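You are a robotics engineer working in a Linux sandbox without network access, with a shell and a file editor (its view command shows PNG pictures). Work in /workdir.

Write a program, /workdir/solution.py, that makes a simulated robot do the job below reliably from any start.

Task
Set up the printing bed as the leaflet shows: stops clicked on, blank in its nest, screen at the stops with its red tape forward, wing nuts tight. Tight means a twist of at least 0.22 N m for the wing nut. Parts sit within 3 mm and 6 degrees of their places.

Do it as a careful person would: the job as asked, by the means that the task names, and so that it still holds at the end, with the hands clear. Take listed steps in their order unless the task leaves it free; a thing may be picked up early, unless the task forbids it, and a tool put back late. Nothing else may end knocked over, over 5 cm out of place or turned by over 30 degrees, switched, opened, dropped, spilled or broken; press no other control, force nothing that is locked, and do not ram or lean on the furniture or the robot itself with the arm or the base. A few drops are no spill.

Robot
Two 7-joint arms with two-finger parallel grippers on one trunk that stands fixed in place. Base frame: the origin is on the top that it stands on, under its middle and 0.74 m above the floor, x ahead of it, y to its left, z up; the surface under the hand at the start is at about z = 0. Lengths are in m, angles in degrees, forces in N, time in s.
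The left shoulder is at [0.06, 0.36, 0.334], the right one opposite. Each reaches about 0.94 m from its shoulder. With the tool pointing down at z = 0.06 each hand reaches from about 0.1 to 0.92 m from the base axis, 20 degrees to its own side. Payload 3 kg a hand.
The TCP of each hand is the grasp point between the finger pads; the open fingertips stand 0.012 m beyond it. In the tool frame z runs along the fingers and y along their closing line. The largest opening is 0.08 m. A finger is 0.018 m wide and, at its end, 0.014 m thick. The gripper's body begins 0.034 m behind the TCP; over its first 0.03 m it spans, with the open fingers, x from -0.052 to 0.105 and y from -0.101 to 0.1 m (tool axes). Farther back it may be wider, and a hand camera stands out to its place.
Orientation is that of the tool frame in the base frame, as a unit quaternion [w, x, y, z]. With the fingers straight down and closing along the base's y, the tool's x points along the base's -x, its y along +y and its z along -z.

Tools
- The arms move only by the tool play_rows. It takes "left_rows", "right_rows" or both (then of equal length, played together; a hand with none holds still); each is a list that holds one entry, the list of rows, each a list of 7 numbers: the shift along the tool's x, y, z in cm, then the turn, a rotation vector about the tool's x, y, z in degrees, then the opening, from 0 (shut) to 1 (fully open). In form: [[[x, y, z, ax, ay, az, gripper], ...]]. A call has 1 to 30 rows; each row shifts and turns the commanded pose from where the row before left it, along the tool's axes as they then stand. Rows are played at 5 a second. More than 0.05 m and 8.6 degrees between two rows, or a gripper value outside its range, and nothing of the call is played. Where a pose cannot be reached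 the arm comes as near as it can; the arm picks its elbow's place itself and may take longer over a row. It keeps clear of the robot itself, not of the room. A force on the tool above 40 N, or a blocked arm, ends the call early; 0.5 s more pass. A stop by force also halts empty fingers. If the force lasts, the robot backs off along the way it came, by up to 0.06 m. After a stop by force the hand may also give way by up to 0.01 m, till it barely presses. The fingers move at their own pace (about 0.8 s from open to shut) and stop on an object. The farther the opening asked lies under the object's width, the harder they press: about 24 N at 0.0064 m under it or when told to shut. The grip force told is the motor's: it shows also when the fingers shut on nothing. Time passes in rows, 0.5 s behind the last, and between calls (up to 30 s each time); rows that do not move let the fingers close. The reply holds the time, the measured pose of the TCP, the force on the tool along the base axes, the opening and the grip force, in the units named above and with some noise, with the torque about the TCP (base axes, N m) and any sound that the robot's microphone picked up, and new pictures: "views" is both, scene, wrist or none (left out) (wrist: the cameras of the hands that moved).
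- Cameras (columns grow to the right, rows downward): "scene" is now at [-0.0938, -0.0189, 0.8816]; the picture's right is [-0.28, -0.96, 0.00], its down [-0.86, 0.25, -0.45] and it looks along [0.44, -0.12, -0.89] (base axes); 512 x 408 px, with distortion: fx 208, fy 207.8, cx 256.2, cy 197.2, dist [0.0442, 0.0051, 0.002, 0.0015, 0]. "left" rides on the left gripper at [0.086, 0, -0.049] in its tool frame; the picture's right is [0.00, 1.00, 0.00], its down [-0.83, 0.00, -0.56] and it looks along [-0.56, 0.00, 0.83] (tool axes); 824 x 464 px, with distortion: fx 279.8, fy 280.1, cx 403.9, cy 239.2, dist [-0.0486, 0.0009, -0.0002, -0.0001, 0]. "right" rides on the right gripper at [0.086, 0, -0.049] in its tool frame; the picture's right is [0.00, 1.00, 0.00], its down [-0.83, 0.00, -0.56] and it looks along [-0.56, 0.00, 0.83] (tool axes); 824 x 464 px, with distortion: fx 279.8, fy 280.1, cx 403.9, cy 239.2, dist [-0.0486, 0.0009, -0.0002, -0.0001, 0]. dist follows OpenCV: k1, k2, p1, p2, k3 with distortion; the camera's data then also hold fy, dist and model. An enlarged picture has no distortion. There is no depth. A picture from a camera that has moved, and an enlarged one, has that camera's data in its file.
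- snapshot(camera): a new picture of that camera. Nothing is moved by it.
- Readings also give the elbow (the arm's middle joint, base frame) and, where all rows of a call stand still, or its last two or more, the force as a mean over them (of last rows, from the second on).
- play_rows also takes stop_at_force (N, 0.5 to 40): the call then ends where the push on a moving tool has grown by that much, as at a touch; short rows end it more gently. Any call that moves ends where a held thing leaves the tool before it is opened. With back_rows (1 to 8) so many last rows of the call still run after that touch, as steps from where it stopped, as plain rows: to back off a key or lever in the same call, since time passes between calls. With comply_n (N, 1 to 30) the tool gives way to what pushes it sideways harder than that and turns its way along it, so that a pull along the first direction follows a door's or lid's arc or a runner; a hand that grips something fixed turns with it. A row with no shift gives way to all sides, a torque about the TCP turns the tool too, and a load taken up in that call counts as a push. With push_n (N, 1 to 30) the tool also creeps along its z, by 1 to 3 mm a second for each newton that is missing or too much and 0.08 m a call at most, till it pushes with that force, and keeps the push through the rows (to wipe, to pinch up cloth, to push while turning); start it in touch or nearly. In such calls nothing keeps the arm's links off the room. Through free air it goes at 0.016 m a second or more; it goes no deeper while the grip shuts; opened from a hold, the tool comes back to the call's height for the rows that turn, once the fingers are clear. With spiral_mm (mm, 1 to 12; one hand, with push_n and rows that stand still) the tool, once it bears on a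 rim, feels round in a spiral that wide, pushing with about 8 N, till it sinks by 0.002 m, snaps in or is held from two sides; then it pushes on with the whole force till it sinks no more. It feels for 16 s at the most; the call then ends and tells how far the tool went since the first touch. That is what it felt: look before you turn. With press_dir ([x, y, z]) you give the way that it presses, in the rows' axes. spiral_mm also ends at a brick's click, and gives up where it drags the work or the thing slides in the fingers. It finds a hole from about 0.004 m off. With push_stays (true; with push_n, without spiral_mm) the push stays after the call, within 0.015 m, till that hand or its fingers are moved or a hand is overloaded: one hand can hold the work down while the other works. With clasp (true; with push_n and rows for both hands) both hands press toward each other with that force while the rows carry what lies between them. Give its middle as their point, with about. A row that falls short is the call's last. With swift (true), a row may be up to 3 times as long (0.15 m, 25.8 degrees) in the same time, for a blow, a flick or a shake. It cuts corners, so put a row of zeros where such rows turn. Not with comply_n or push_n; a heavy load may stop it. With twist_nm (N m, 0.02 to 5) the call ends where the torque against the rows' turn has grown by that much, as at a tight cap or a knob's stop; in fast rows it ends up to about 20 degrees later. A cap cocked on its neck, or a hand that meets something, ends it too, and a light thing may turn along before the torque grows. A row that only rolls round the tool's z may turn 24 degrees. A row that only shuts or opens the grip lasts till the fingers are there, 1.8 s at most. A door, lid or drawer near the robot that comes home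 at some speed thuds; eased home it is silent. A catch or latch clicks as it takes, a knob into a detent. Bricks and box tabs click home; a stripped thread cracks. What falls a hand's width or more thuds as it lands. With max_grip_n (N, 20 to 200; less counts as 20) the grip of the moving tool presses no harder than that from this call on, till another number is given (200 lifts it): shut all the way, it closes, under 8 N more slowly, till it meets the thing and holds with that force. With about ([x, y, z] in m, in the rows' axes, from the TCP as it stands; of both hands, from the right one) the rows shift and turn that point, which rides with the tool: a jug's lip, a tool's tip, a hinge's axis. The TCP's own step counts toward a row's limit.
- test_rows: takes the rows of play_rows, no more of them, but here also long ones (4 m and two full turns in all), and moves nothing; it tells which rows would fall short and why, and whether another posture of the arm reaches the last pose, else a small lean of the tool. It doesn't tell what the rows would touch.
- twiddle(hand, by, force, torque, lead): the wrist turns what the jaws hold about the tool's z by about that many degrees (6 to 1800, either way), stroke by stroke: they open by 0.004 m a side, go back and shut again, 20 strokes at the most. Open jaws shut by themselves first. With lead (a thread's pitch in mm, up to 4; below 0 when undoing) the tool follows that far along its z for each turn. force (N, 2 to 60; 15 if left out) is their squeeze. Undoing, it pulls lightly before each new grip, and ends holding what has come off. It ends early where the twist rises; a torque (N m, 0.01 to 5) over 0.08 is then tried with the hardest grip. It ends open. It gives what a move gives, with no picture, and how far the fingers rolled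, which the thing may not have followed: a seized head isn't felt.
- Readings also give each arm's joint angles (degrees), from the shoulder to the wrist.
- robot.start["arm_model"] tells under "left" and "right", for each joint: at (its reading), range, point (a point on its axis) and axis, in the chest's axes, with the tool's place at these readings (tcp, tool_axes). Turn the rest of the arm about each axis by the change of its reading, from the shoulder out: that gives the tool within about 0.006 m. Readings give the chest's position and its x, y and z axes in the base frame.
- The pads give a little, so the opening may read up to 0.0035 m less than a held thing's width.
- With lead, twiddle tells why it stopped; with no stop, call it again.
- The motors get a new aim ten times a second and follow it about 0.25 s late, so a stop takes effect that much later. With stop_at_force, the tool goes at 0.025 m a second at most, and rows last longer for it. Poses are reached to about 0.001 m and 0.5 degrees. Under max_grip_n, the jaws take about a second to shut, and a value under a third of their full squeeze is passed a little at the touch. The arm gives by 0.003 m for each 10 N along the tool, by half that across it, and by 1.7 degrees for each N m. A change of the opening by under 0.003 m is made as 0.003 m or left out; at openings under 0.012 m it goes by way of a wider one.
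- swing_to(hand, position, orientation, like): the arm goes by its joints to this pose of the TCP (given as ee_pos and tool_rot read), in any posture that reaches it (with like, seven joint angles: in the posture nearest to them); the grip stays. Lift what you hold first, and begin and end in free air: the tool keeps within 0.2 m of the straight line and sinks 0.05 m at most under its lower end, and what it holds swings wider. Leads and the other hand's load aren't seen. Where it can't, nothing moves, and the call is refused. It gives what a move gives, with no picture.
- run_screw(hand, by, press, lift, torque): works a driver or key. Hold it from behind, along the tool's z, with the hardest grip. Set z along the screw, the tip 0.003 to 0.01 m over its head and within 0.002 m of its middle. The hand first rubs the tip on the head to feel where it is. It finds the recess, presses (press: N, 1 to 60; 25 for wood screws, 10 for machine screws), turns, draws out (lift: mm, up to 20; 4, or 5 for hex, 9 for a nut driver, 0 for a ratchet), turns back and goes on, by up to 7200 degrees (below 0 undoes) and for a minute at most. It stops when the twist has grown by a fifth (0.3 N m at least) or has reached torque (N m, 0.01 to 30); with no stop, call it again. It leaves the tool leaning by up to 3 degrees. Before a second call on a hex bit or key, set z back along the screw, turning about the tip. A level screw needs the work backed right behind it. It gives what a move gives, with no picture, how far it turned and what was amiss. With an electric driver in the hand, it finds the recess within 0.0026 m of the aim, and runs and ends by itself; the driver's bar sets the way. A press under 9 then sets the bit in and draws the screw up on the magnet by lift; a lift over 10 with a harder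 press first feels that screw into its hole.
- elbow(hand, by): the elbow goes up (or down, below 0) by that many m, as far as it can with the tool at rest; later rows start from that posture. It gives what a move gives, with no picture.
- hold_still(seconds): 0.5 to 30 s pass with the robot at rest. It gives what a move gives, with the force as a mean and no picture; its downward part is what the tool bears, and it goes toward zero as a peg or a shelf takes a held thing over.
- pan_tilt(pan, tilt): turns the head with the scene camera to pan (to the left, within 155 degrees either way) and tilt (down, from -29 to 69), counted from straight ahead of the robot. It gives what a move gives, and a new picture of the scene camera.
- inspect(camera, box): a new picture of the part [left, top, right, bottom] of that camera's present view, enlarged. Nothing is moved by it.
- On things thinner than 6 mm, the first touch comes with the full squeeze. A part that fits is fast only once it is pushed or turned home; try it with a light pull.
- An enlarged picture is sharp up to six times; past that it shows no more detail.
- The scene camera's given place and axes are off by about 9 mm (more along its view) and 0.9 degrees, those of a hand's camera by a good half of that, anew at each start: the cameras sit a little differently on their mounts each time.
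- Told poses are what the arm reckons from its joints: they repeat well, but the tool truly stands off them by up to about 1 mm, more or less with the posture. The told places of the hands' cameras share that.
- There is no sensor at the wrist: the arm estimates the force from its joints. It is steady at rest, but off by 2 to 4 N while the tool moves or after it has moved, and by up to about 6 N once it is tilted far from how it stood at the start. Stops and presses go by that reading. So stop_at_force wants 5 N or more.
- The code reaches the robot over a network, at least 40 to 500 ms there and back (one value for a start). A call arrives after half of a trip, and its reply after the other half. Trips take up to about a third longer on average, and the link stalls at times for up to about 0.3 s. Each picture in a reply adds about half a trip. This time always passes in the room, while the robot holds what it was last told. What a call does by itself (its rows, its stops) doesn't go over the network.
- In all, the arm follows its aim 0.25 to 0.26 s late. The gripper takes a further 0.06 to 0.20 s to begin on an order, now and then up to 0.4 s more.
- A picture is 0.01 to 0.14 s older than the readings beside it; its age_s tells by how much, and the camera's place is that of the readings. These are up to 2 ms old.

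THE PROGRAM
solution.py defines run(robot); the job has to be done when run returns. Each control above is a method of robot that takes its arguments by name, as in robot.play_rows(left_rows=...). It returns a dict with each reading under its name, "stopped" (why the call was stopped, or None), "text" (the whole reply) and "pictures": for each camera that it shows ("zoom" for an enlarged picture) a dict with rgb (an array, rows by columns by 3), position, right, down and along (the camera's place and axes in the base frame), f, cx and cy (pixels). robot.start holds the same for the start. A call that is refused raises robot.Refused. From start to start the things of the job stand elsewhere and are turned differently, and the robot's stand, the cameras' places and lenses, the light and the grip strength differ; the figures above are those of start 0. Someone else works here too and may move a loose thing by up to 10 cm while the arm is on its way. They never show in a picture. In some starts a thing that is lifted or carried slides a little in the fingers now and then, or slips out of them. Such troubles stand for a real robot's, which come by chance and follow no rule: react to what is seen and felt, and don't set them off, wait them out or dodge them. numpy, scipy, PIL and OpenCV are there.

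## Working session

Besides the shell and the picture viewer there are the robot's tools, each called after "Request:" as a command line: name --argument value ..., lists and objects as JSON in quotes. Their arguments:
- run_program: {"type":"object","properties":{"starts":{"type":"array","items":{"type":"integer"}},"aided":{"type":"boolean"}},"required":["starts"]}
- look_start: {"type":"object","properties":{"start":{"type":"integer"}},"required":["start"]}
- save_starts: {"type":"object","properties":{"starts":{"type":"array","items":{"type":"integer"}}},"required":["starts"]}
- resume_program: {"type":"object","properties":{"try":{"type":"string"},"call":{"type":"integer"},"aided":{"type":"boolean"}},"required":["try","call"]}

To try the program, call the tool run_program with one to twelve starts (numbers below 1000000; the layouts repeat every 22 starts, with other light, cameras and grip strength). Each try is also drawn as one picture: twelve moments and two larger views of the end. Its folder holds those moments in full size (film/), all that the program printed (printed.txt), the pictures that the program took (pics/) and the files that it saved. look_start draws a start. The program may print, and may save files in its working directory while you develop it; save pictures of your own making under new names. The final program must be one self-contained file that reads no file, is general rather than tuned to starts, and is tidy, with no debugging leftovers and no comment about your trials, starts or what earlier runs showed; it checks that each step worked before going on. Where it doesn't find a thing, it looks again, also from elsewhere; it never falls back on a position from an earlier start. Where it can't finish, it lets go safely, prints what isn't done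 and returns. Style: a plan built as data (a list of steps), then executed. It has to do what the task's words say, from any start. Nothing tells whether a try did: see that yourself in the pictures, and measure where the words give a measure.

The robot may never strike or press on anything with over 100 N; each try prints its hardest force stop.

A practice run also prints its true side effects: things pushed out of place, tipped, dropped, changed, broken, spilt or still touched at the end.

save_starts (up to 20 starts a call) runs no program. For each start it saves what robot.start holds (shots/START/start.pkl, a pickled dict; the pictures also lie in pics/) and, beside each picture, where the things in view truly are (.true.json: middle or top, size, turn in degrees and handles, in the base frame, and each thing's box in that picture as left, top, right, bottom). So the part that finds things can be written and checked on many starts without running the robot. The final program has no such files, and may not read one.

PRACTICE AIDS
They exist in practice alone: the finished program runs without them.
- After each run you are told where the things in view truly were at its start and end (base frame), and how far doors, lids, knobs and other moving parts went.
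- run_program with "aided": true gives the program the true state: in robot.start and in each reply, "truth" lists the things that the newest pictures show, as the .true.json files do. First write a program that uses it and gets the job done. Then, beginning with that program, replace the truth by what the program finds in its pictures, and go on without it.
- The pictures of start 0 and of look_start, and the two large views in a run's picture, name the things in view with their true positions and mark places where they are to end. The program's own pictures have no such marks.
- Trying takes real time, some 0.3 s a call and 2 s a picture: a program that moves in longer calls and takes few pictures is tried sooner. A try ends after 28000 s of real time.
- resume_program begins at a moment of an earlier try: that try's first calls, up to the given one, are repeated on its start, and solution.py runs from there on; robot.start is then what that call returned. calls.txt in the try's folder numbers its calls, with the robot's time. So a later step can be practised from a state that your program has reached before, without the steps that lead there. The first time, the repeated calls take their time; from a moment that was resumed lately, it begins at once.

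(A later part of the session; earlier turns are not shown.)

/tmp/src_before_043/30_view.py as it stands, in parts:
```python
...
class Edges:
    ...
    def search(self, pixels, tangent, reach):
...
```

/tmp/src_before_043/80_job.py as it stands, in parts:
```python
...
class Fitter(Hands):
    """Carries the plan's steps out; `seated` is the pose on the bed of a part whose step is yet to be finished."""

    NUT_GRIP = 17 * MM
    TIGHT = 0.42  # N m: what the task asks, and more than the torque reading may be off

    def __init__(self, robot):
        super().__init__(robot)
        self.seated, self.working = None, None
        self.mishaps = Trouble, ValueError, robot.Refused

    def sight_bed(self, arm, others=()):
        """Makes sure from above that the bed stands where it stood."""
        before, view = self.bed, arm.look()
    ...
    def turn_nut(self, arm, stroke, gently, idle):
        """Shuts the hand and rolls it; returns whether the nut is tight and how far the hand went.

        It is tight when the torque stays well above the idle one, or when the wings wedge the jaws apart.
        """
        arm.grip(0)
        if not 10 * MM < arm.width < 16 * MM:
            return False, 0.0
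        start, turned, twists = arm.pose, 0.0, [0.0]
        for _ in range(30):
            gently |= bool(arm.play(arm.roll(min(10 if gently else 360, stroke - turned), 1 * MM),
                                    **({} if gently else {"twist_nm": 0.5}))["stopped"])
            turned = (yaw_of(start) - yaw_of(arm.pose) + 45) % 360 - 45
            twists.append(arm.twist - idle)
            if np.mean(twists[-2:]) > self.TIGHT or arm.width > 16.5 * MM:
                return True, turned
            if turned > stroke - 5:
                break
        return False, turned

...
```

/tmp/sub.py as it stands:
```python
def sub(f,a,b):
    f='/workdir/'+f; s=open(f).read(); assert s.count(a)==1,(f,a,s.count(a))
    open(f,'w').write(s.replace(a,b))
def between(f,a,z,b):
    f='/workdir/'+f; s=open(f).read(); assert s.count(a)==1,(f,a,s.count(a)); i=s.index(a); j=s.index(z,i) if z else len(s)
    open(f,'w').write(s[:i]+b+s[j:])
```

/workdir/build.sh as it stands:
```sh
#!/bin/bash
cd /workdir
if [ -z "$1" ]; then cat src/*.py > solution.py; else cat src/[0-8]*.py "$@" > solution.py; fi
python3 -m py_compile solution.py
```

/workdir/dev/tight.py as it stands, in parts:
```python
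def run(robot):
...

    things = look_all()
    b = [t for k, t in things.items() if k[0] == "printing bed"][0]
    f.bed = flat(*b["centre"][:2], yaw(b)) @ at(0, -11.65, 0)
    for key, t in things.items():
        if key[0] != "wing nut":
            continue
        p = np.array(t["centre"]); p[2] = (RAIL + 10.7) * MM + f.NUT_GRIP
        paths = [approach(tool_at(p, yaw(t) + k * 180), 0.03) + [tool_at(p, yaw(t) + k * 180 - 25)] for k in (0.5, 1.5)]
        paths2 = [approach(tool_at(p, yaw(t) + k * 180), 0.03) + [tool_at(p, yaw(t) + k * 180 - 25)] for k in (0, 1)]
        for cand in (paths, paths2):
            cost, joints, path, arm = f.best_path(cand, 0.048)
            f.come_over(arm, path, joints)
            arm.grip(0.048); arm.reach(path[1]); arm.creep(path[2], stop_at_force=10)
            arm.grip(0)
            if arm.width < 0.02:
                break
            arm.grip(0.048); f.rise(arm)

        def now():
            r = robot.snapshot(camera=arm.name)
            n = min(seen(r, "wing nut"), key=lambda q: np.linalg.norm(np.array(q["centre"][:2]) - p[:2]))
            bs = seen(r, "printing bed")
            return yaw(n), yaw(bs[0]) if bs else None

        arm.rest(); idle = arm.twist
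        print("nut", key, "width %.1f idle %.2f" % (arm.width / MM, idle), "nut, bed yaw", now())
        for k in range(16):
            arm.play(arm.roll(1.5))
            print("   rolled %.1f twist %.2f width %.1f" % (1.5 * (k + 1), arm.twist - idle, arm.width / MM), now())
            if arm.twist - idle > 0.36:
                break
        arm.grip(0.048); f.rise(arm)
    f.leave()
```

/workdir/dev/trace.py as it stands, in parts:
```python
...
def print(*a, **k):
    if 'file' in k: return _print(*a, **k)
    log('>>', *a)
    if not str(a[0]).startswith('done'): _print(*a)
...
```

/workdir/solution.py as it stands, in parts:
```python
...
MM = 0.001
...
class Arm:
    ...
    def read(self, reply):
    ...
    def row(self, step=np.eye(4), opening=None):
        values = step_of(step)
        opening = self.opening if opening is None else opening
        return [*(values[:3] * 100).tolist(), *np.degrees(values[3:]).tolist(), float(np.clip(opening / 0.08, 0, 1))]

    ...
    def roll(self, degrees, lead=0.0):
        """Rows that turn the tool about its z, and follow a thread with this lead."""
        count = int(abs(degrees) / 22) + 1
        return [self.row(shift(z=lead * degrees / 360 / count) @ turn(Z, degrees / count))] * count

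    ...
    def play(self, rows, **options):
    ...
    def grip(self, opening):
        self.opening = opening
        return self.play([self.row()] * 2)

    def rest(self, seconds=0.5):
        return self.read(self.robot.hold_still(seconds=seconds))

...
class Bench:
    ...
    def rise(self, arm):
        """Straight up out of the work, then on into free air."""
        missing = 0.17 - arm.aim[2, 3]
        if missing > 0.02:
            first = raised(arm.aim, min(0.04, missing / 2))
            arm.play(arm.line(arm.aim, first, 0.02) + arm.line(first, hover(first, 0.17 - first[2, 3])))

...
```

Request:
resume_program --try "043_start111" --call 779 --aided true

```text
start 111: the program ran to its end; ended at 943 s after 106 calls; force stops 0; side effects: none; picture: runs/044_start111/film.png
truly, at the start (base frame, m): printing bed middle [0.355, -0.13, 0.037], turned -90.0 degrees; sign blank middle [0.251, 0.137, 0.015], turned -76.0 degrees; printing screen middle [0.438, -0.439, 0.01], turned -121.0 degrees; clamp strap middle [0.376, 0.178, 0.005], turned 131.0 degrees; clamp strap middle [0.281, 0.255, 0.005], turned -22.0 degrees; register stop middle [0.436, 0.087, 0.01], turned 101.0 degrees; register stop middle [0.381, 0.1, 0.01], turned -50.0 degrees; register stop middle [0.464, 0.184, 0.01], turned -105.0 degrees; wing nut middle [0.263, -0.373, 0.008], turned 89.0 degrees; printing leaflet middle [0.642, -0.016, 0.133], turned -80.0 degrees; reflective tape roll middle [0.62, -0.55, 0.013], turned -180.0 degrees; reflective tape roll middle [0.7, -0.48, 0.013], turned -180.0 degrees; reflective tape roll middle [0.61, -0.67, 0.013], turned -180.0 degrees; reflective tape roll middle [0.72, -0.6, 0.013], turned -180.0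 degrees
truly, at the end (base frame, m): printing bed middle [0.353, -0.13, 0.037], turned -90.0 degrees; printing screen middle [0.341, -0.131, 0.038], turned -90.0 degrees; clamp strap middle [0.419, -0.07, 0.053], turned -91.0 degrees; clamp strap middle [0.418, -0.19, 0.053], turned -91.0 degrees; register stop middle [0.266, -0.07, 0.031], turned -51.0 degrees; register stop middle [0.341, -0.026, 0.031], turned -112.0 degrees; register stop middle [0.266, -0.19, 0.031], turned -167.0 degrees; wing nut middle [0.419, -0.071, 0.068], turned 110.0 degrees; wing nut middle [0.418, -0.191, 0.068], turned -72.0 degrees
nut ('wing nut', 0.42, -0.07) width 14.0 idle -0.15 nut, bed yaw (110.0, -90.0)
   rolled 1.5 twist 0.22 width 14.0 (110.0, -90.0)
   rolled 3.0 twist 0.03 width 14.0 (110.0, -90.0)
   rolled 4.5 twist 0.07 width 14.0 (110.0, -90.0)
   rolled 6.0 twist 0.05 width 14.0 (110.0, -90.0)
   rolled 7.5 twist -0.06 width 14.0 (110.0, -90.0)
   rolled 9.0 twist 0.01 width 14.0 (110.0, -90.0)
   rolled 10.5 twist 0.05 width 13.7 (110.0, -90.0)
   rolled 12.0 twist -0.21 width 13.7 (110.0, -90.0)
   rolled 13.5 twist -0.10 width 13.7 (110.0, -90.0)
   rolled 15.0 twist -0.16 width 13.7 (110.0, -90.0)
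   rolled 16.5 twist 0.06 width 13.3 (110.0, -90.0)
   rolled 18.0 twist -0.20 width 13.3 (110.0, -90.0)
   rolled 19.5 twist -0.05 width 13.3 (110.0, -90.0)
   rolled 21.0 twist -0.05 width 13.3 (110.0, -90.0)
   rolled 22.5 twist 0.19 width 13.3 (110.0, -90.0)
   rolled 24.0 twist 0.20 width 13.3 (110.0, -90.0)
nut ('wing nut', 0.42, -0.19) width 14.0 idle -0.13 nut, bed yaw (-72.0, -90.0)
   rolled 1.5 twist 0.04 width 14.0 (-72.0, -90.0)
   rolled 3.0 twist 0.11 width 14.0 (-72.0, -90.0)
   rolled 4.5 twist 0.09 width 14.0 (-72.0, -90.0)
   rolled 6.0 twist 0.12 width 14.0 (-72.0, -90.0)
   rolled 7.5 twist 0.05 width 14.0 (-72.0, -90.0)
   rolled 9.0 twist 0.10 width 14.0 (-72.0, -90.0)
   rolled 10.5 twist 0.06 width 13.7 (-72.0, -90.0)
   rolled 12.0 twist -0.14 width 13.7 (-72.0, -90.0)
   rolled 13.5 twist 0.02 width 13.7 (-72.0, -90.0)
   rolled 15.0 twist 0.05 width 13.7 (-72.0, -90.0)
   rolled 16.5 twist -0.14 width 13.3 (-72.0, -90.0)
   rolled 18.0 twist -0.22 width 13.3 (-72.0, -90.0)
   rolled 19.5 twist -0.07 width 13.3 (-72.0, -90.0)
   rolled 21.0 twist 0.05 width 13.3 (-72.0, -90.0)
   rolled 22.5 twist 0.05 width 13.3 (-72.0, -90.0)
   rolled 24.0 twist 0.32 width 13.3 (-72.0, -90.0)
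```

```bash
cd /workdir && python3 - <<'EOF'
s=open('dev/tight.py').read()
a=s.index('        arm.rest(); idle'); b=s.index('        arm.grip(0.048); f.rise(arm)\n    f.leave')
s=s[:a]+'''        def twist():
            return np.mean([(arm.play([arm.row()]), arm.twist)[1] for _ in range(8)])

        arm.play(arm.roll(8)); idle = twist()
        print("nut", key, "width %.1f idle %.2f" % (arm.width / MM, idle), "nut, bed yaw", now())
        arm.play(arm.roll(10))
        for k in range(18):
            arm.play(arm.roll(2)); t = twist() - idle
            print("   rolled %d twist %.2f width %.1f" % (20 + 2 * k, t, arm.width / MM), now())
            if t > 0.42 or arm.width > 0.017:
                break
'''+s[b:]
s=s.replace("k * 180 - 25","k * 180 - 50")
open('dev/tight.py','w').write(s)
EOF
cat src/*.py dev/tight.py dev/resume.py > solution.py && python3 -m py_compile solution.py
```

```text
(no output)
```

Request:
resume_program --try "043_start111" --call 779 --aided true

```text
start 111: the program ran to its end; ended at 1005 s after 170 calls; force stops 0; side effects: none; picture: runs/045_start111/film.png
truly, at the start (base frame, m): printing bed middle [0.355, -0.13, 0.037], turned -90.0 degrees; sign blank middle [0.251, 0.137, 0.015], turned -76.0 degrees; printing screen middle [0.438, -0.439, 0.01], turned -121.0 degrees; clamp strap middle [0.376, 0.178, 0.005], turned 131.0 degrees; clamp strap middle [0.281, 0.255, 0.005], turned -22.0 degrees; register stop middle [0.436, 0.087, 0.01], turned 101.0 degrees; register stop middle [0.381, 0.1, 0.01], turned -50.0 degrees; register stop middle [0.464, 0.184, 0.01], turned -105.0 degrees; wing nut middle [0.263, -0.373, 0.008], turned 89.0 degrees; printing leaflet middle [0.642,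 -0.016, 0.133], turned -80.0 degrees; reflective tape roll middle [0.62, -0.55, 0.013], turned -180.0 degrees; reflective tape roll middle [0.7, -0.48, 0.013], turned -180.0 degrees; reflective tape roll middle [0.61, -0.67, 0.013], turned -180.0 degrees; reflective tape roll middle [0.72, -0.6, 0.013], turned -180.0 degrees
truly, at the end (base frame, m): printing bed middle [0.352, -0.13, 0.037], turned -90.0 degrees; printing screen middle [0.341, -0.13, 0.038], turned -90.0 degrees; clamp strap middle [0.419, -0.07, 0.053], turned -91.0 degrees; clamp strap middle [0.418, -0.19, 0.053], turned -91.0 degrees; register stop middle [0.266, -0.069, 0.031], turned -51.0 degrees; register stop middle [0.341, -0.025, 0.031], turned -112.0 degrees; register stop middle [0.265, -0.189, 0.031], turned -167.0 degrees; wing nut middle [0.419, -0.071, 0.068], turned 110.0 degrees; wing nut middle [0.418, -0.191, 0.068], turned -73.0 degrees
nut ('wing nut', 0.42, -0.07) width 14.0 idle -0.20 nut, bed yaw (110.0, -90.0)
   rolled 20 twist 0.05 width 13.3 (110.0, -90.0)
   rolled 22 twist 0.07 width 13.3 (110.0, -90.0)
   rolled 24 twist -0.06 width 13.3 (110.0, -90.0)
   rolled 26 twist 0.12 width 13.3 (110.0, -90.0)
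   rolled 28 twist 0.46 width 13.3 (110.0, -90.0)
nut ('wing nut', 0.42, -0.19) width 14.0 idle -0.13 nut, bed yaw (-72.0, -90.0)
   rolled 20 twist -0.15 width 13.3 (-72.0, -90.0)
   rolled 22 twist -0.08 width 13.3 (-72.0, -90.0)
   rolled 24 twist 0.13 width 13.3 (-72.0, -90.0)
   rolled 26 twist 0.32 width 13.3 (-72.0, -90.0)
   rolled 28 twist 0.25 width 13.3 (-72.0, -90.0)
   rolled 30 twist 0.55 width 13.7 (-73.0, -90.0)
```

Request:
resume_program --try "043_start108" --call 890 --aided true

```text
start 108: the program ran to its end; ended at 1201 s after 222 calls; force stops 0; side effects: none; picture: runs/046_start108/film.png
truly, at the start (base frame, m): printing bed middle [0.39, -0.137, 0.037], turned 167.0 degrees; sign blank middle [0.261, 0.079, 0.015], turned -73.0 degrees; printing screen middle [0.494, -0.503, 0.01], turned -90.0 degrees; clamp strap middle [0.419, 0.151, 0.005], turned 19.0 degrees; clamp strap middle [0.562, 0.166, 0.005], turned -129.0 degrees; register stop middle [0.532, 0.025, 0.01], turned -92.0 degrees; register stop middle [0.421, 0.032, 0.01], turned 85.0 degrees; register stop middle [0.376, 0.082, 0.01], turned -165.0 degrees; wing nut middle [0.18, -0.212, 0.008], turned 42.0 degrees; wing nut middle [0.381, -0.464, 0.008], turned 108.0 degrees; printing leaflet middle [0.672, -0.164, 0.133], turned -90.0 degrees; reflective tape roll middle [0.62, -0.55, 0.013], turned -180.0 degrees; reflective tape roll middle [0.7, -0.48, 0.013], turned -180.0 degrees
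truly, at the end (base frame, m): printing bed middle [0.39, -0.137, 0.037], turned 167.0 degrees; printing screen middle [0.393, -0.126, 0.038], turned 167.0 degrees; clamp strap middle [0.318, -0.188, 0.053], turned 167.0 degrees; clamp strap middle [0.434, -0.214, 0.053], turned 167.0 degrees; register stop middle [0.351, -0.039, 0.031], turned -105.0 degrees; register stop middle [0.468, -0.066, 0.031], turned 25.0 degrees; register stop middle [0.495, -0.149, 0.031], turned 123.0 degrees; wing nut middle [0.317, -0.188, 0.068], turned 171.0 degrees; wing nut middle [0.434, -0.215, 0.068], turned 165.0 degrees
nut ('wing nut', 0.32, -0.19) width 14.1 idle 0.17 nut, bed yaw (176.0, 167.0)
   rolled 20 twist -0.07 width 13.3 (176.0, 167.0)
   rolled 22 twist -0.05 width 13.3 (176.0, 167.0)
   rolled 24 twist 0.15 width 13.3 (176.0, 167.0)
   rolled 26 twist 0.18 width 13.3 (176.0, 167.0)
   rolled 28 twist 0.15 width 13.7 (176.0, 167.0)
   rolled 30 twist 0.23 width 13.7 (175.0, 167.0)
   rolled 32 twist 0.29 width 14.1 (174.0, 167.0)
   rolled 34 twist 0.36 width 14.1 (173.0, 167.0)
   rolled 36 twist 0.47 width 14.1 (171.0, 167.0)
nut ('wing nut', 0.43, -0.21) width 14.1 idle 0.06 nut, bed yaw (167.0, 167.0)
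   rolled 20 twist 0.02 width 13.3 (167.0, 167.0)
   rolled 22 twist 0.14 width 13.3 (167.0, 167.0)
   rolled 24 twist 0.31 width 13.3 (167.0, 167.0)
   rolled 26 twist 0.30 width 13.3 (167.0, 167.0)
   rolled 28 twist 0.19 width 13.7 (167.0, 167.0)
   rolled 30 twist 0.42 width 13.7 (166.0, 167.0)
   rolled 32 twist 0.45 width 14.1 (165.0, 167.0)
```

```bash
cd /workdir && tail -42 runs/043_start108/calls.txt | tr '\n' ';'; echo; grep -n "turn_nut\|twist" dev/trace.py | cut -c1-260; grep -h -B3 "done: .* wing nut" runs/042*/trace.txt | grep -v "done:" | cut -c1-260 | tail -60
```

```text
849 984.4 s play_rows;850 985.1 s play_rows;851 985.9 s play_rows;852 986.7 s play_rows;853 987.4 s play_rows;854 988.2 s play_rows;855 989.0 s play_rows;856 989.7 s play_rows;857 990.5 s play_rows;858 991.3 s play_rows;859 992.1 s play_rows;860 993.0 s play_rows;861 993.8 s play_rows;862 994.6 s play_rows;863 995.9 s play_rows;864 998.1 s play_rows;865 998.2 s inspect;866 999.5 s play_rows;867 999.6 s test_rows;868 1001.1 s play_rows;869 1001.9 s play_rows;870 1002.6 s play_rows;871 1003.4 s play_rows;872 1004.2 s play_rows;873 1005.0 s play_rows;874 1005.7 s play_rows;875 1006.5 s play_rows;876 1007.3 s play_rows;877 1008.0 s play_rows;878 1008.8 s play_rows;879 1009.6 s play_rows;880 1010.4 s play_rows;881 1011.1 s play_rows;882 1011.9 s play_rows;883 1012.7 s play_rows;884 1013.4 s play_rows;885 1014.2 s play_rows;886 1015.0 s play_rows;887 1016.3 s play_rows;888 1017.7 s play_rows;889 1020.0 s swing_to;890 1022.3 s swing_to;
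105:after(Arm, 'play', lambda r, a, rows, **k: _tw.append((a.twist, round(a.width * 1000, 1))))
111:after(Fitter, 'turn_nut', lambda r, b, a, s, gently, idle: log('  turn', round(s), gently, r[0], round(r[1]), 'idle', round(idle, 2), 'F', a.force, _tw[-(9 if r[0] else 1):]), lambda *a: _tw.clear())
--
[1651.0 #1154]   nut q0.55 (60.0,78.1,57.6 y-10.4) [ 52  39   5 102  -5  39  31] [('ng nut', [418, -68, 68], -166, 0), ('ng nut', [419, -188, 68], -10, 0)]
[1655.2 #1157]   shut 14.0 (418.5,-188.8,74.1 y-10.6 p-0) F [-1.9  0.   0.6]
[1663.6 #1166]   turn 200 True True 89 idle -0.06 F [-3.4  4.  -1.4] [(0.01, 14.0), (-0.08, 13.5), (-0.01, 13.3), (0.06, 13.3), (-0.09, 13.3), (0.1, 13.5), (0.14, 13.5), (0.38, 13.8), (0.59, 13.8)]
--
[1013.4 #614]   nut q0.67 (-60.0,78.1,57.4 y126.8) [ 54  29  12 122 -10  30  13] [('ng nut', [290, -166, 69], -57, 0)]
[1017.8 #617]   shut 14.0 (290.1,-165.9,74.5 y-56.9 p-0) F [ 0.9  0.4 -0.6]
[1037.5 #633]   turn 183 True True 159 idle 0.0 F [ 1.3 -0.6 -0.4] [(-0.07, 13.9), (0.14, 13.3), (0.28, 13.3), (0.0, 13.3), (0.1, 13.3), (0.13, 13.3), (0.35, 13.5), (0.45, 13.5), (0.55, 13.9)]
--
[1448.7 #891]   nut q0.64 (60.0,78.1,57.8 y127.1) [ 46  17  12 143 -10  20   7] [('ng nut', [297, -45, 69], -57, 0), ('ng nut', [289, -165, 68], 173, 0)]
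[1453.2 #894]   shut 14.0 (297.0,-45.8,75.3 y-56.7 p-0) F [-0.5 -1.1  0. ]
[1472.5 #910]   turn 183 True True 159 idle 0.07 F [0.1 0.2 0.3] [(-0.02, 14.0), (0.0, 13.7), (0.1, 13.3), (0.13, 13.3), (0.07, 13.3), (0.16, 13.3), (0.25, 13.3), (0.47, 13.5), (0.54, 13.9)]
--
[ 655.3 #532]   nut q0.73 (-60.0,78.1,58.3 y-105.1) [  70  -51 -101  159  -83   50   12] [('ng nut', [391, 423, 68], 152, 0)]
[ 657.8 #535]   shut 14.1 (390.7,423.9,75.2 y-28.0 p-0) F [ 1.3 -1.6 -1. ]
[ 664.2 #543]   turn 182 True True 79 idle 0.19 F [ 0.6 -1.8  2.8] [(0.15, 14.1), (0.22, 14.0), (0.16, 13.4), (0.29, 13.3), (0.34, 13.3), (0.2, 13.3), (0.48, 13.4), (0.53, 13.4), (0.86, 13.7)]
--
[ 930.4 #774]   nut q0.68 (60.0,78.1,58.3 y-133.1) [-53  11  39 156 153 -16 -48] [('ng nut', [274, 449, 68], 124, 0), ('ng nut', [391, 422, 68], 102, 0)]
[ 932.9 #777]   shut 14.1 (274.6,448.6,74.2 y123.3 p-0) F [ 4.4  0.8 -0.4]
[ 945.1 #791]   turn 184 True True 139 idle 0.16 F [ 1.5  3.1 -4.3] [(0.17, 14.1), (0.14, 13.9), (0.13, 13.3), (0.14, 13.3), (0.06, 13.3), (0.35, 13.3), (0.4, 13.4), (0.51, 13.4), (0.75, 13.7)]
--
[ 704.9 #546]   nut q0.72 (-60.0,78.1,57.6 y64.0) [ 47  22   8 133  -6  25  30] [('ng nut', [354, -67, 68], 152, 0)]
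[ 707.8 #549]   shut 13.9 (355.2,-68.2,74.9 y-28.9 p0) F [0.6 1.8 1.7]
[ 716.2 #559]   turn 182 True True 99 idle 0.18 F [-4.1  2.7  5. ] [(0.32, 13.9), (0.19, 13.9), (0.09, 13.8), (0.2, 13.3), (0.35, 13.3), (0.51, 13.3), (0.53, 13.3), (0.61, 13.3), (0.69, 13.5)]
--
[ 990.6 #775]   nut q0.65 (60.0,78.1,58.4 y-117.4) [  30   20    5  136   -4   24 -113] [('ng nut', [354, -67, 68], 81, 0), ('ng nut', [474, -72, 68], -30, 0)]
[ 993.3 #778]   shut 13.9 (474.8,-72.0,75.4 y149.9 p0) F [-0.6 -1.1  0.3]
[1004.3 #791]   turn 180 True True 129 idle -0.03 F [1.  0.1 0. ] [(0.08, 13.9), (0.0, 13.9), (-0.12, 13.7), (0.09, 13.3), (0.22, 13.1), (0.18, 13.3), (0.33, 13.3), (0.39, 13.3), (0.48, 13.3)]
--
[ 772.0 #580]   nut q0.65 (-60.0,78.1,57.6 y163.7) [  25   19    6  139   -6   22 -113] [('ng nut', [476, -99, 68], 179, 0)]
[ 775.6 #583]   shut 14.2 (475.5,-99.3,74.7 y178.9 p0) F [ 0.7 -2.3  0.9]
[ 780.2 #588]   turn 210 True True 49 idle -0.01 F [2.9 1.4 2.2] [(0.02, 14.2), (0.02, 14.0), (-0.07, 13.5), (0.22, 13.9), (0.42, 13.9), (0.43, 14.0)]
--
[1134.9 #854]   nut q0.59 (60.0,78.1,57.8 y159.8) [   7   17   10  143   -9   21 -125] [('ng nut', [476, -100, 68], 160, 0), ('ng nut', [507, -216, 68], 175, 0)]
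[1138.4 #857]   shut 14.2 (507.0,-215.4,75.0 y175.1 p0) F [-1.3 -0.6  0.1]
[1145.5 #865]   turn 206 True True 79 idle -0.04 F [-2.4 -2.5  0.9] [(-0.1, 14.2), (0.09, 14.0), (0.17, 13.5), (0.11, 13.3), (0.21, 13.3), (0.21, 13.7), (0.21, 13.7), (0.4, 13.9), (0.57, 14.0)]
--
[1230.8 #798]   nut q0.63 (-60.0,78.1,58.0 y50.2) [ 52  34   7 111  -7  36  34] [('ng nut', [380, -171, 69], -28, 0)]
[1235.2 #801]   shut 13.9 (380.3,-170.4,75.1 y-28.7 p0) F [2.4 3.4 0.2]
[1249.8 #815]   turn 181 True True 139 idle 0.24 F [2.6 2.  0.1] [(0.24, 13.9), (0.27, 13.9), (0.23, 13.6), (0.32, 13.3), (0.1, 13.3), (0.44, 13.3), (0.34, 13.3), (0.58, 13.3), (0.75, 13.6)]
--
[1628.5 #1068]   nut q0.58 (60.0,78.1,57.8 y-102.9) [ 61  30   9 118  -9  31  46] [('ng nut', [379, -171, 68], -140, 0), ('ng nut', [262, -195, 68], 178, 0)]
[1632.7 #1071]   shut 13.9 (262.0,-194.9,74.4 y-2.2 p-0) F [-0.9  7.6  1.6]
[1637.9 #1076]   turn 208 True True 49 idle 0.25 F [-0.2  5.6  1.6] [(0.41, 13.9), (-0.01, 13.9), (0.2, 13.3), (0.65, 13.3), (0.65, 13.6), (1.06, 13.6)]
--
[ 850.6 #593]   nut q0.66 (-60.0,78.1,58.1 y70.3) [50 46  7 89 -7 45 30] [('ng nut', [454, -222, 69], -26, 0)]
[ 854.2 #596]   shut 14.2 (453.7,-222.2,74.8 y-26.2 p0) F [-0.7 -1.1 -0.5]
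[ 870.9 #613]   turn 184 True True 169 idle 0.02 F [-0.5 -1.2 -0.9] [(-0.01, 14.0), (-0.03, 13.3), (0.09, 13.3), (0.05, 13.3), (0.15, 13.3), (0.08, 13.5), (0.28, 13.7), (0.42, 13.9), (0.63, 14.0)]
--
[1242.2 #868]   nut q0.62 (60.0,78.1,58.2 y40.8) [ 49  37  16 108 -16  38  14] [('ng nut', [454, -222, 68], -165, 0), ('ng nut', [335, -209, 68], -56, 0)]
[1245.7 #871]   shut 14.2 (334.8,-209.2,75.0 y-56.5 p-0) F [-0.8 -2.1 -0.1]
[1259.5 #885]   turn 184 True True 139 idle -0.01 F [-4.3  3.6  0.9] [(0.01, 14.0), (0.02, 13.5), (0.14, 13.3), (0.18, 13.3), (0.16, 13.3), (0.21, 13.5), (0.29, 13.7), (0.42, 14.2), (0.55, 14.2)]
--
[ 771.9 #562]   nut q0.58 (-60.0,78.1,57.6 y54.3) [  26   17    8  142   -7   22 -110] [('ng nut', [451, -91, 69], -28, 0)]
[ 775.1 #565]   shut 13.9 (451.1,-91.5,74.2 y152.6 p-0) F [-0.2 -0.3  0.8]
[ 788.9 #580]   turn 183 True True 149 idle -0.06 F [-0.8 -2.6 -1.5] [(-0.08, 13.9), (0.02, 13.9), (-0.14, 13.1), (0.1, 13.1), (0.1, 13.1), (0.13, 13.1), (0.18, 13.1), (0.43, 13.1), (0.36, 13.3)]
--
[1103.9 #801]   nut q0.64 (60.0,78.1,58.3 y53.0) [ 59  24   1 129  -2  26  32] [('ng nut', [329, -109, 69], -29, 0), ('ng nut', [448, -92, 68], -150, 0)]
[1107.0 #804]   shut 13.9 (329.3,-110.3,75.1 y-29.0 p-0) F [1.6 2.8 0. ]
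[1123.7 #822]   turn 182 True True 179 idle 0.09 F [-3.3  3.5  1.6] [(0.16, 13.9), (0.0, 13.7), (0.03, 13.1), (0.12, 13.1), (0.28, 13.1), (0.25, 13.1), (0.44, 13.1), (0.51, 13.3), (0.58, 13.5)]
```

```bash
cd /workdir && cat > /tmp/tq.py <<'EOF'
import glob,re,numpy as np
rows=[]
for f in sorted(glob.glob('runs/0[34]*/trace.txt')):
    for l in open(f):
        m=re.search(r'turn (\d+) (\w+) True (-?\d+) idle (\S+) F .*?\] (\[.*\])',l)
        if m:
            try: T=np.array(eval(m.group(5)))
            except Exception: continue
            if T.ndim!=2: continue
            rows.append((f.split('/')[1],m.group(2),int(m.group(3)),float(m.group(4)),T))
print(len(rows))
last=np.array([r[4][-1,0]-r[3] for r in rows]); print('last',np.percentile(last,[0,2,10,50,90,98,100]).round(2))
print('wedged',[(r[0],r[2],r[4][-3:].tolist(),r[3]) for r in rows if r[4][-1,1]>16.4])
R=[r for r in rows if len(r[4])>=9 and r[1]=='True']
M=np.array([r[4][:,0]-r[3] for r in R]); print('mean ramp',M.mean(0).round(2),'sd',M.std(0).round(2))
for r in sorted(rows,key=lambda r:r[4][-3:,0].mean()-r[3])[:8]: print(r[0],r[1],r[2],r[3],(r[4][:,0]-r[3]).round(2),r[4][-1,1])
print('idle',np.percentile([r[3] for r in rows],[0,10,50,90,100]))
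print('short',[(r[0],r[2],(r[4][:,0]-r[3]).round(2).tolist()) for r in rows if r[2]<45])
EOF
python3 /tmp/tq.py
```

```text
175
last [0.36 0.41 0.47 0.56 0.69 0.81 0.83]
wedged []
mean ramp [0.03 0.02 0.04 0.1  0.14 0.2  0.27 0.42 0.57] sd [0.09 0.1  0.1  0.1  0.09 0.1  0.09 0.07 0.09]
030_start14 True 39 0.06 [ 0.06 -0.04 -0.15  0.39  0.5 ] 14.0
030_start18 True 89 0.22 [-0.14 -0.29  0.04  0.17  0.14  0.09  0.08  0.34  0.5 ] 14.0
035_start54 True 139 -0.0 [-0.03  0.08 -0.12  0.39  0.19  0.24 -0.02  0.37  0.58] 13.7
034_start2 True 129 -0.14 [-0.09  0.14  0.2  -0.13  0.24  0.24  0.05  0.31  0.58] 13.1
042_start96 True 139 0.24 [ 0.    0.03 -0.01  0.08 -0.14  0.2   0.1   0.34  0.51] 13.6
042_start103 True 49 -0.04 [ 0.   -0.05 -0.06  0.13  0.28  0.56] 13.3
030_start13 True 149 -0.03 [-0.11 -0.04  0.2   0.2   0.    0.24  0.09  0.37  0.52] 13.9
033_start3 True 39 0.05 [-0.04 -0.11 -0.06  0.4   0.65] 13.9
idle [-0.28 -0.1   0.    0.13  0.3 ]
short [('030_start14', 39, [0.06, -0.04, -0.15, 0.39, 0.5]), ('033_start10', 38, [-0.04, -0.11, -0.06, 0.45, 0.79]), ('033_start3', 39, [-0.04, -0.11, -0.06, 0.4, 0.65]), ('039_start76', 39, [0.11, 0.09, 0.16, 0.55, 0.68])]
```

```bash
cd /workdir && python3 - <<'EOF'
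s=open('dev/tight.py').read()
a=s.index('        arm.play(arm.roll(10))'); b=s.index('        arm.grip(0.048); f.rise(arm)\n    f.leave')
s=s[:a]+'''        arm.play(arm.roll(14))
        for k in range(10):
            arm.heard = ""
            arm.play(arm.roll(8, MM)); t0 = arm.twist - idle; t = twist() - idle
            print("   rolled %d twist %.2f rest %.2f width %.1f" % (30 + 8 * k, t0, t, arm.width / MM), now(), arm.heard)
            if arm.width > 0.02:
                break
'''+s[b:]
s=s.replace("k * 180 - 50","k * 180 - 105")
open('dev/tight2.py','w').write(s)
EOF
cat src/*.py dev/tight2.py dev/resume.py > solution.py && python3 -m py_compile solution.py
```

```text
(no output)
```

Request:
resume_program --try "043_start108" --call 890 --aided true

```text
start 108: the program ran to its end; ended at 1186 s after 201 calls; force stops 0; side effects: none; picture: runs/047_start108/film.png
truly, at the start (base frame, m): printing bed middle [0.39, -0.137, 0.037], turned 167.0 degrees; sign blank middle [0.261, 0.079, 0.015], turned -73.0 degrees; printing screen middle [0.494, -0.503, 0.01], turned -90.0 degrees; clamp strap middle [0.419, 0.151, 0.005], turned 19.0 degrees; clamp strap middle [0.562, 0.166, 0.005], turned -129.0 degrees; register stop middle [0.532, 0.025, 0.01], turned -92.0 degrees; register stop middle [0.421, 0.032, 0.01], turned 85.0 degrees; register stop middle [0.376, 0.082, 0.01], turned -165.0 degrees; wing nut middle [0.18, -0.212, 0.008], turned 42.0 degrees; wing nut middle [0.381, -0.464, 0.008], turned 108.0 degrees; printing leaflet middle [0.672, -0.164, 0.133], turned -90.0 degrees; reflective tape roll middle [0.62, -0.55, 0.013], turned -180.0 degrees; reflective tape roll middle [0.7, -0.48, 0.013], turned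 -180.0 degrees
truly, at the end (base frame, m): printing bed middle [0.39, -0.136, 0.037], turned 166.0 degrees; printing screen middle [0.393, -0.125, 0.038], turned 166.0 degrees; clamp strap middle [0.317, -0.187, 0.053], turned 166.0 degrees; clamp strap middle [0.433, -0.214, 0.053], turned 166.0 degrees; register stop middle [0.353, -0.038, 0.031], turned -106.0 degrees; register stop middle [0.469, -0.067, 0.031], turned 24.0 degrees; register stop middle [0.495, -0.15, 0.031], turned 122.0 degrees; wing nut middle [0.316, -0.186, 0.068], turned 143.0 degrees; wing nut middle [0.433, -0.215, 0.068], turned 133.0 degrees
nut ('wing nut', 0.32, -0.19) width 14.1 idle 0.04 nut, bed yaw (176.0, 167.0)
   rolled 30 twist 0.35 rest 0.27 width 13.7 (175.0, 167.0) 
   rolled 38 twist 0.90 rest 0.62 width 14.4 (171.0, 167.0) 
   rolled 46 twist 0.87 rest 0.69 width 16.3 (166.0, 167.0) 
   rolled 54 twist 1.14 rest 0.75 width 17.4 (161.0, 167.0) 
   rolled 62 twist 1.12 rest 0.76 width 18.9 (155.0, 167.0) 
   rolled 70 twist 1.24 rest 0.81 width 20.0 (149.0, 167.0) 
   rolled 78 twist 1.38 rest 0.88 width 21.1 (143.0, 166.0) 
nut ('wing nut', 0.43, -0.21) width 14.1 idle 0.12 nut, bed yaw (166.0, 166.0)
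   rolled 30 twist 0.19 rest 0.17 width 13.7 (166.0, 166.0) 
   rolled 38 twist 0.69 rest 0.43 width 14.4 (160.0, 166.0) 
   rolled 46 twist 0.96 rest 0.69 width 15.2 (155.0, 166.0) 
   rolled 54 twist 0.91 rest 0.54 width 16.6 (150.0, 166.0) 
   rolled 62 twist 1.05 rest 0.68 width 18.1 (145.0, 166.0) 
   rolled 70 twist 1.01 rest 0.68 width 19.2 (139.0, 166.0) 
   rolled 78 twist 0.98 rest 0.61 width 20.4 (133.0, 166.0)
```

```bash
cd /workdir && cat > /tmp/e4.py <<'EOF'
import sys; sys.path.insert(0,'/tmp')
from sub import sub
sub('src/80_job.py', '''    TIGHT = 0.42  # N m: what the task asks, and more than the torque reading may be off
''', '''    TIGHT = 0.45  # N m: the 0.22 that the task asks, and a margin for the error of the torque reading
''')
sub('src/80_job.py', '''arm.pose, 0.0, [0.0]
        for _ in range(30):
            gently''', '''arm.pose, 0.0, [0.0, 0.0]
        for _ in range(30):
            gently''')
sub('src/80_job.py', 'np.mean(twists[-2:])', 'np.mean(twists[-3:])')
EOF
python3 /tmp/e4.py && ./build.sh && diff final_043.py solution.py; awk 'length>120' solution.py; grep -n -i "truth\|open(\|pickle\|imwrite\|debug" solution.py
```

```text
1817c1817
<     TIGHT = 0.42  # N m: what the task asks, and more than the torque reading may be off
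---
>     TIGHT = 0.45  # N m: the 0.22 that the task asks, and a margin for the error of the torque reading
2022c2022
<         start, turned, twists = arm.pose, 0.0, [0.0]
---
>         start, turned, twists = arm.pose, 0.0, [0.0, 0.0]
2028c2028
<             if np.mean(twists[-2:]) > self.TIGHT or arm.width > 16.5 * MM:
---
>             if np.mean(twists[-3:]) > self.TIGHT or arm.width > 16.5 * MM:
```

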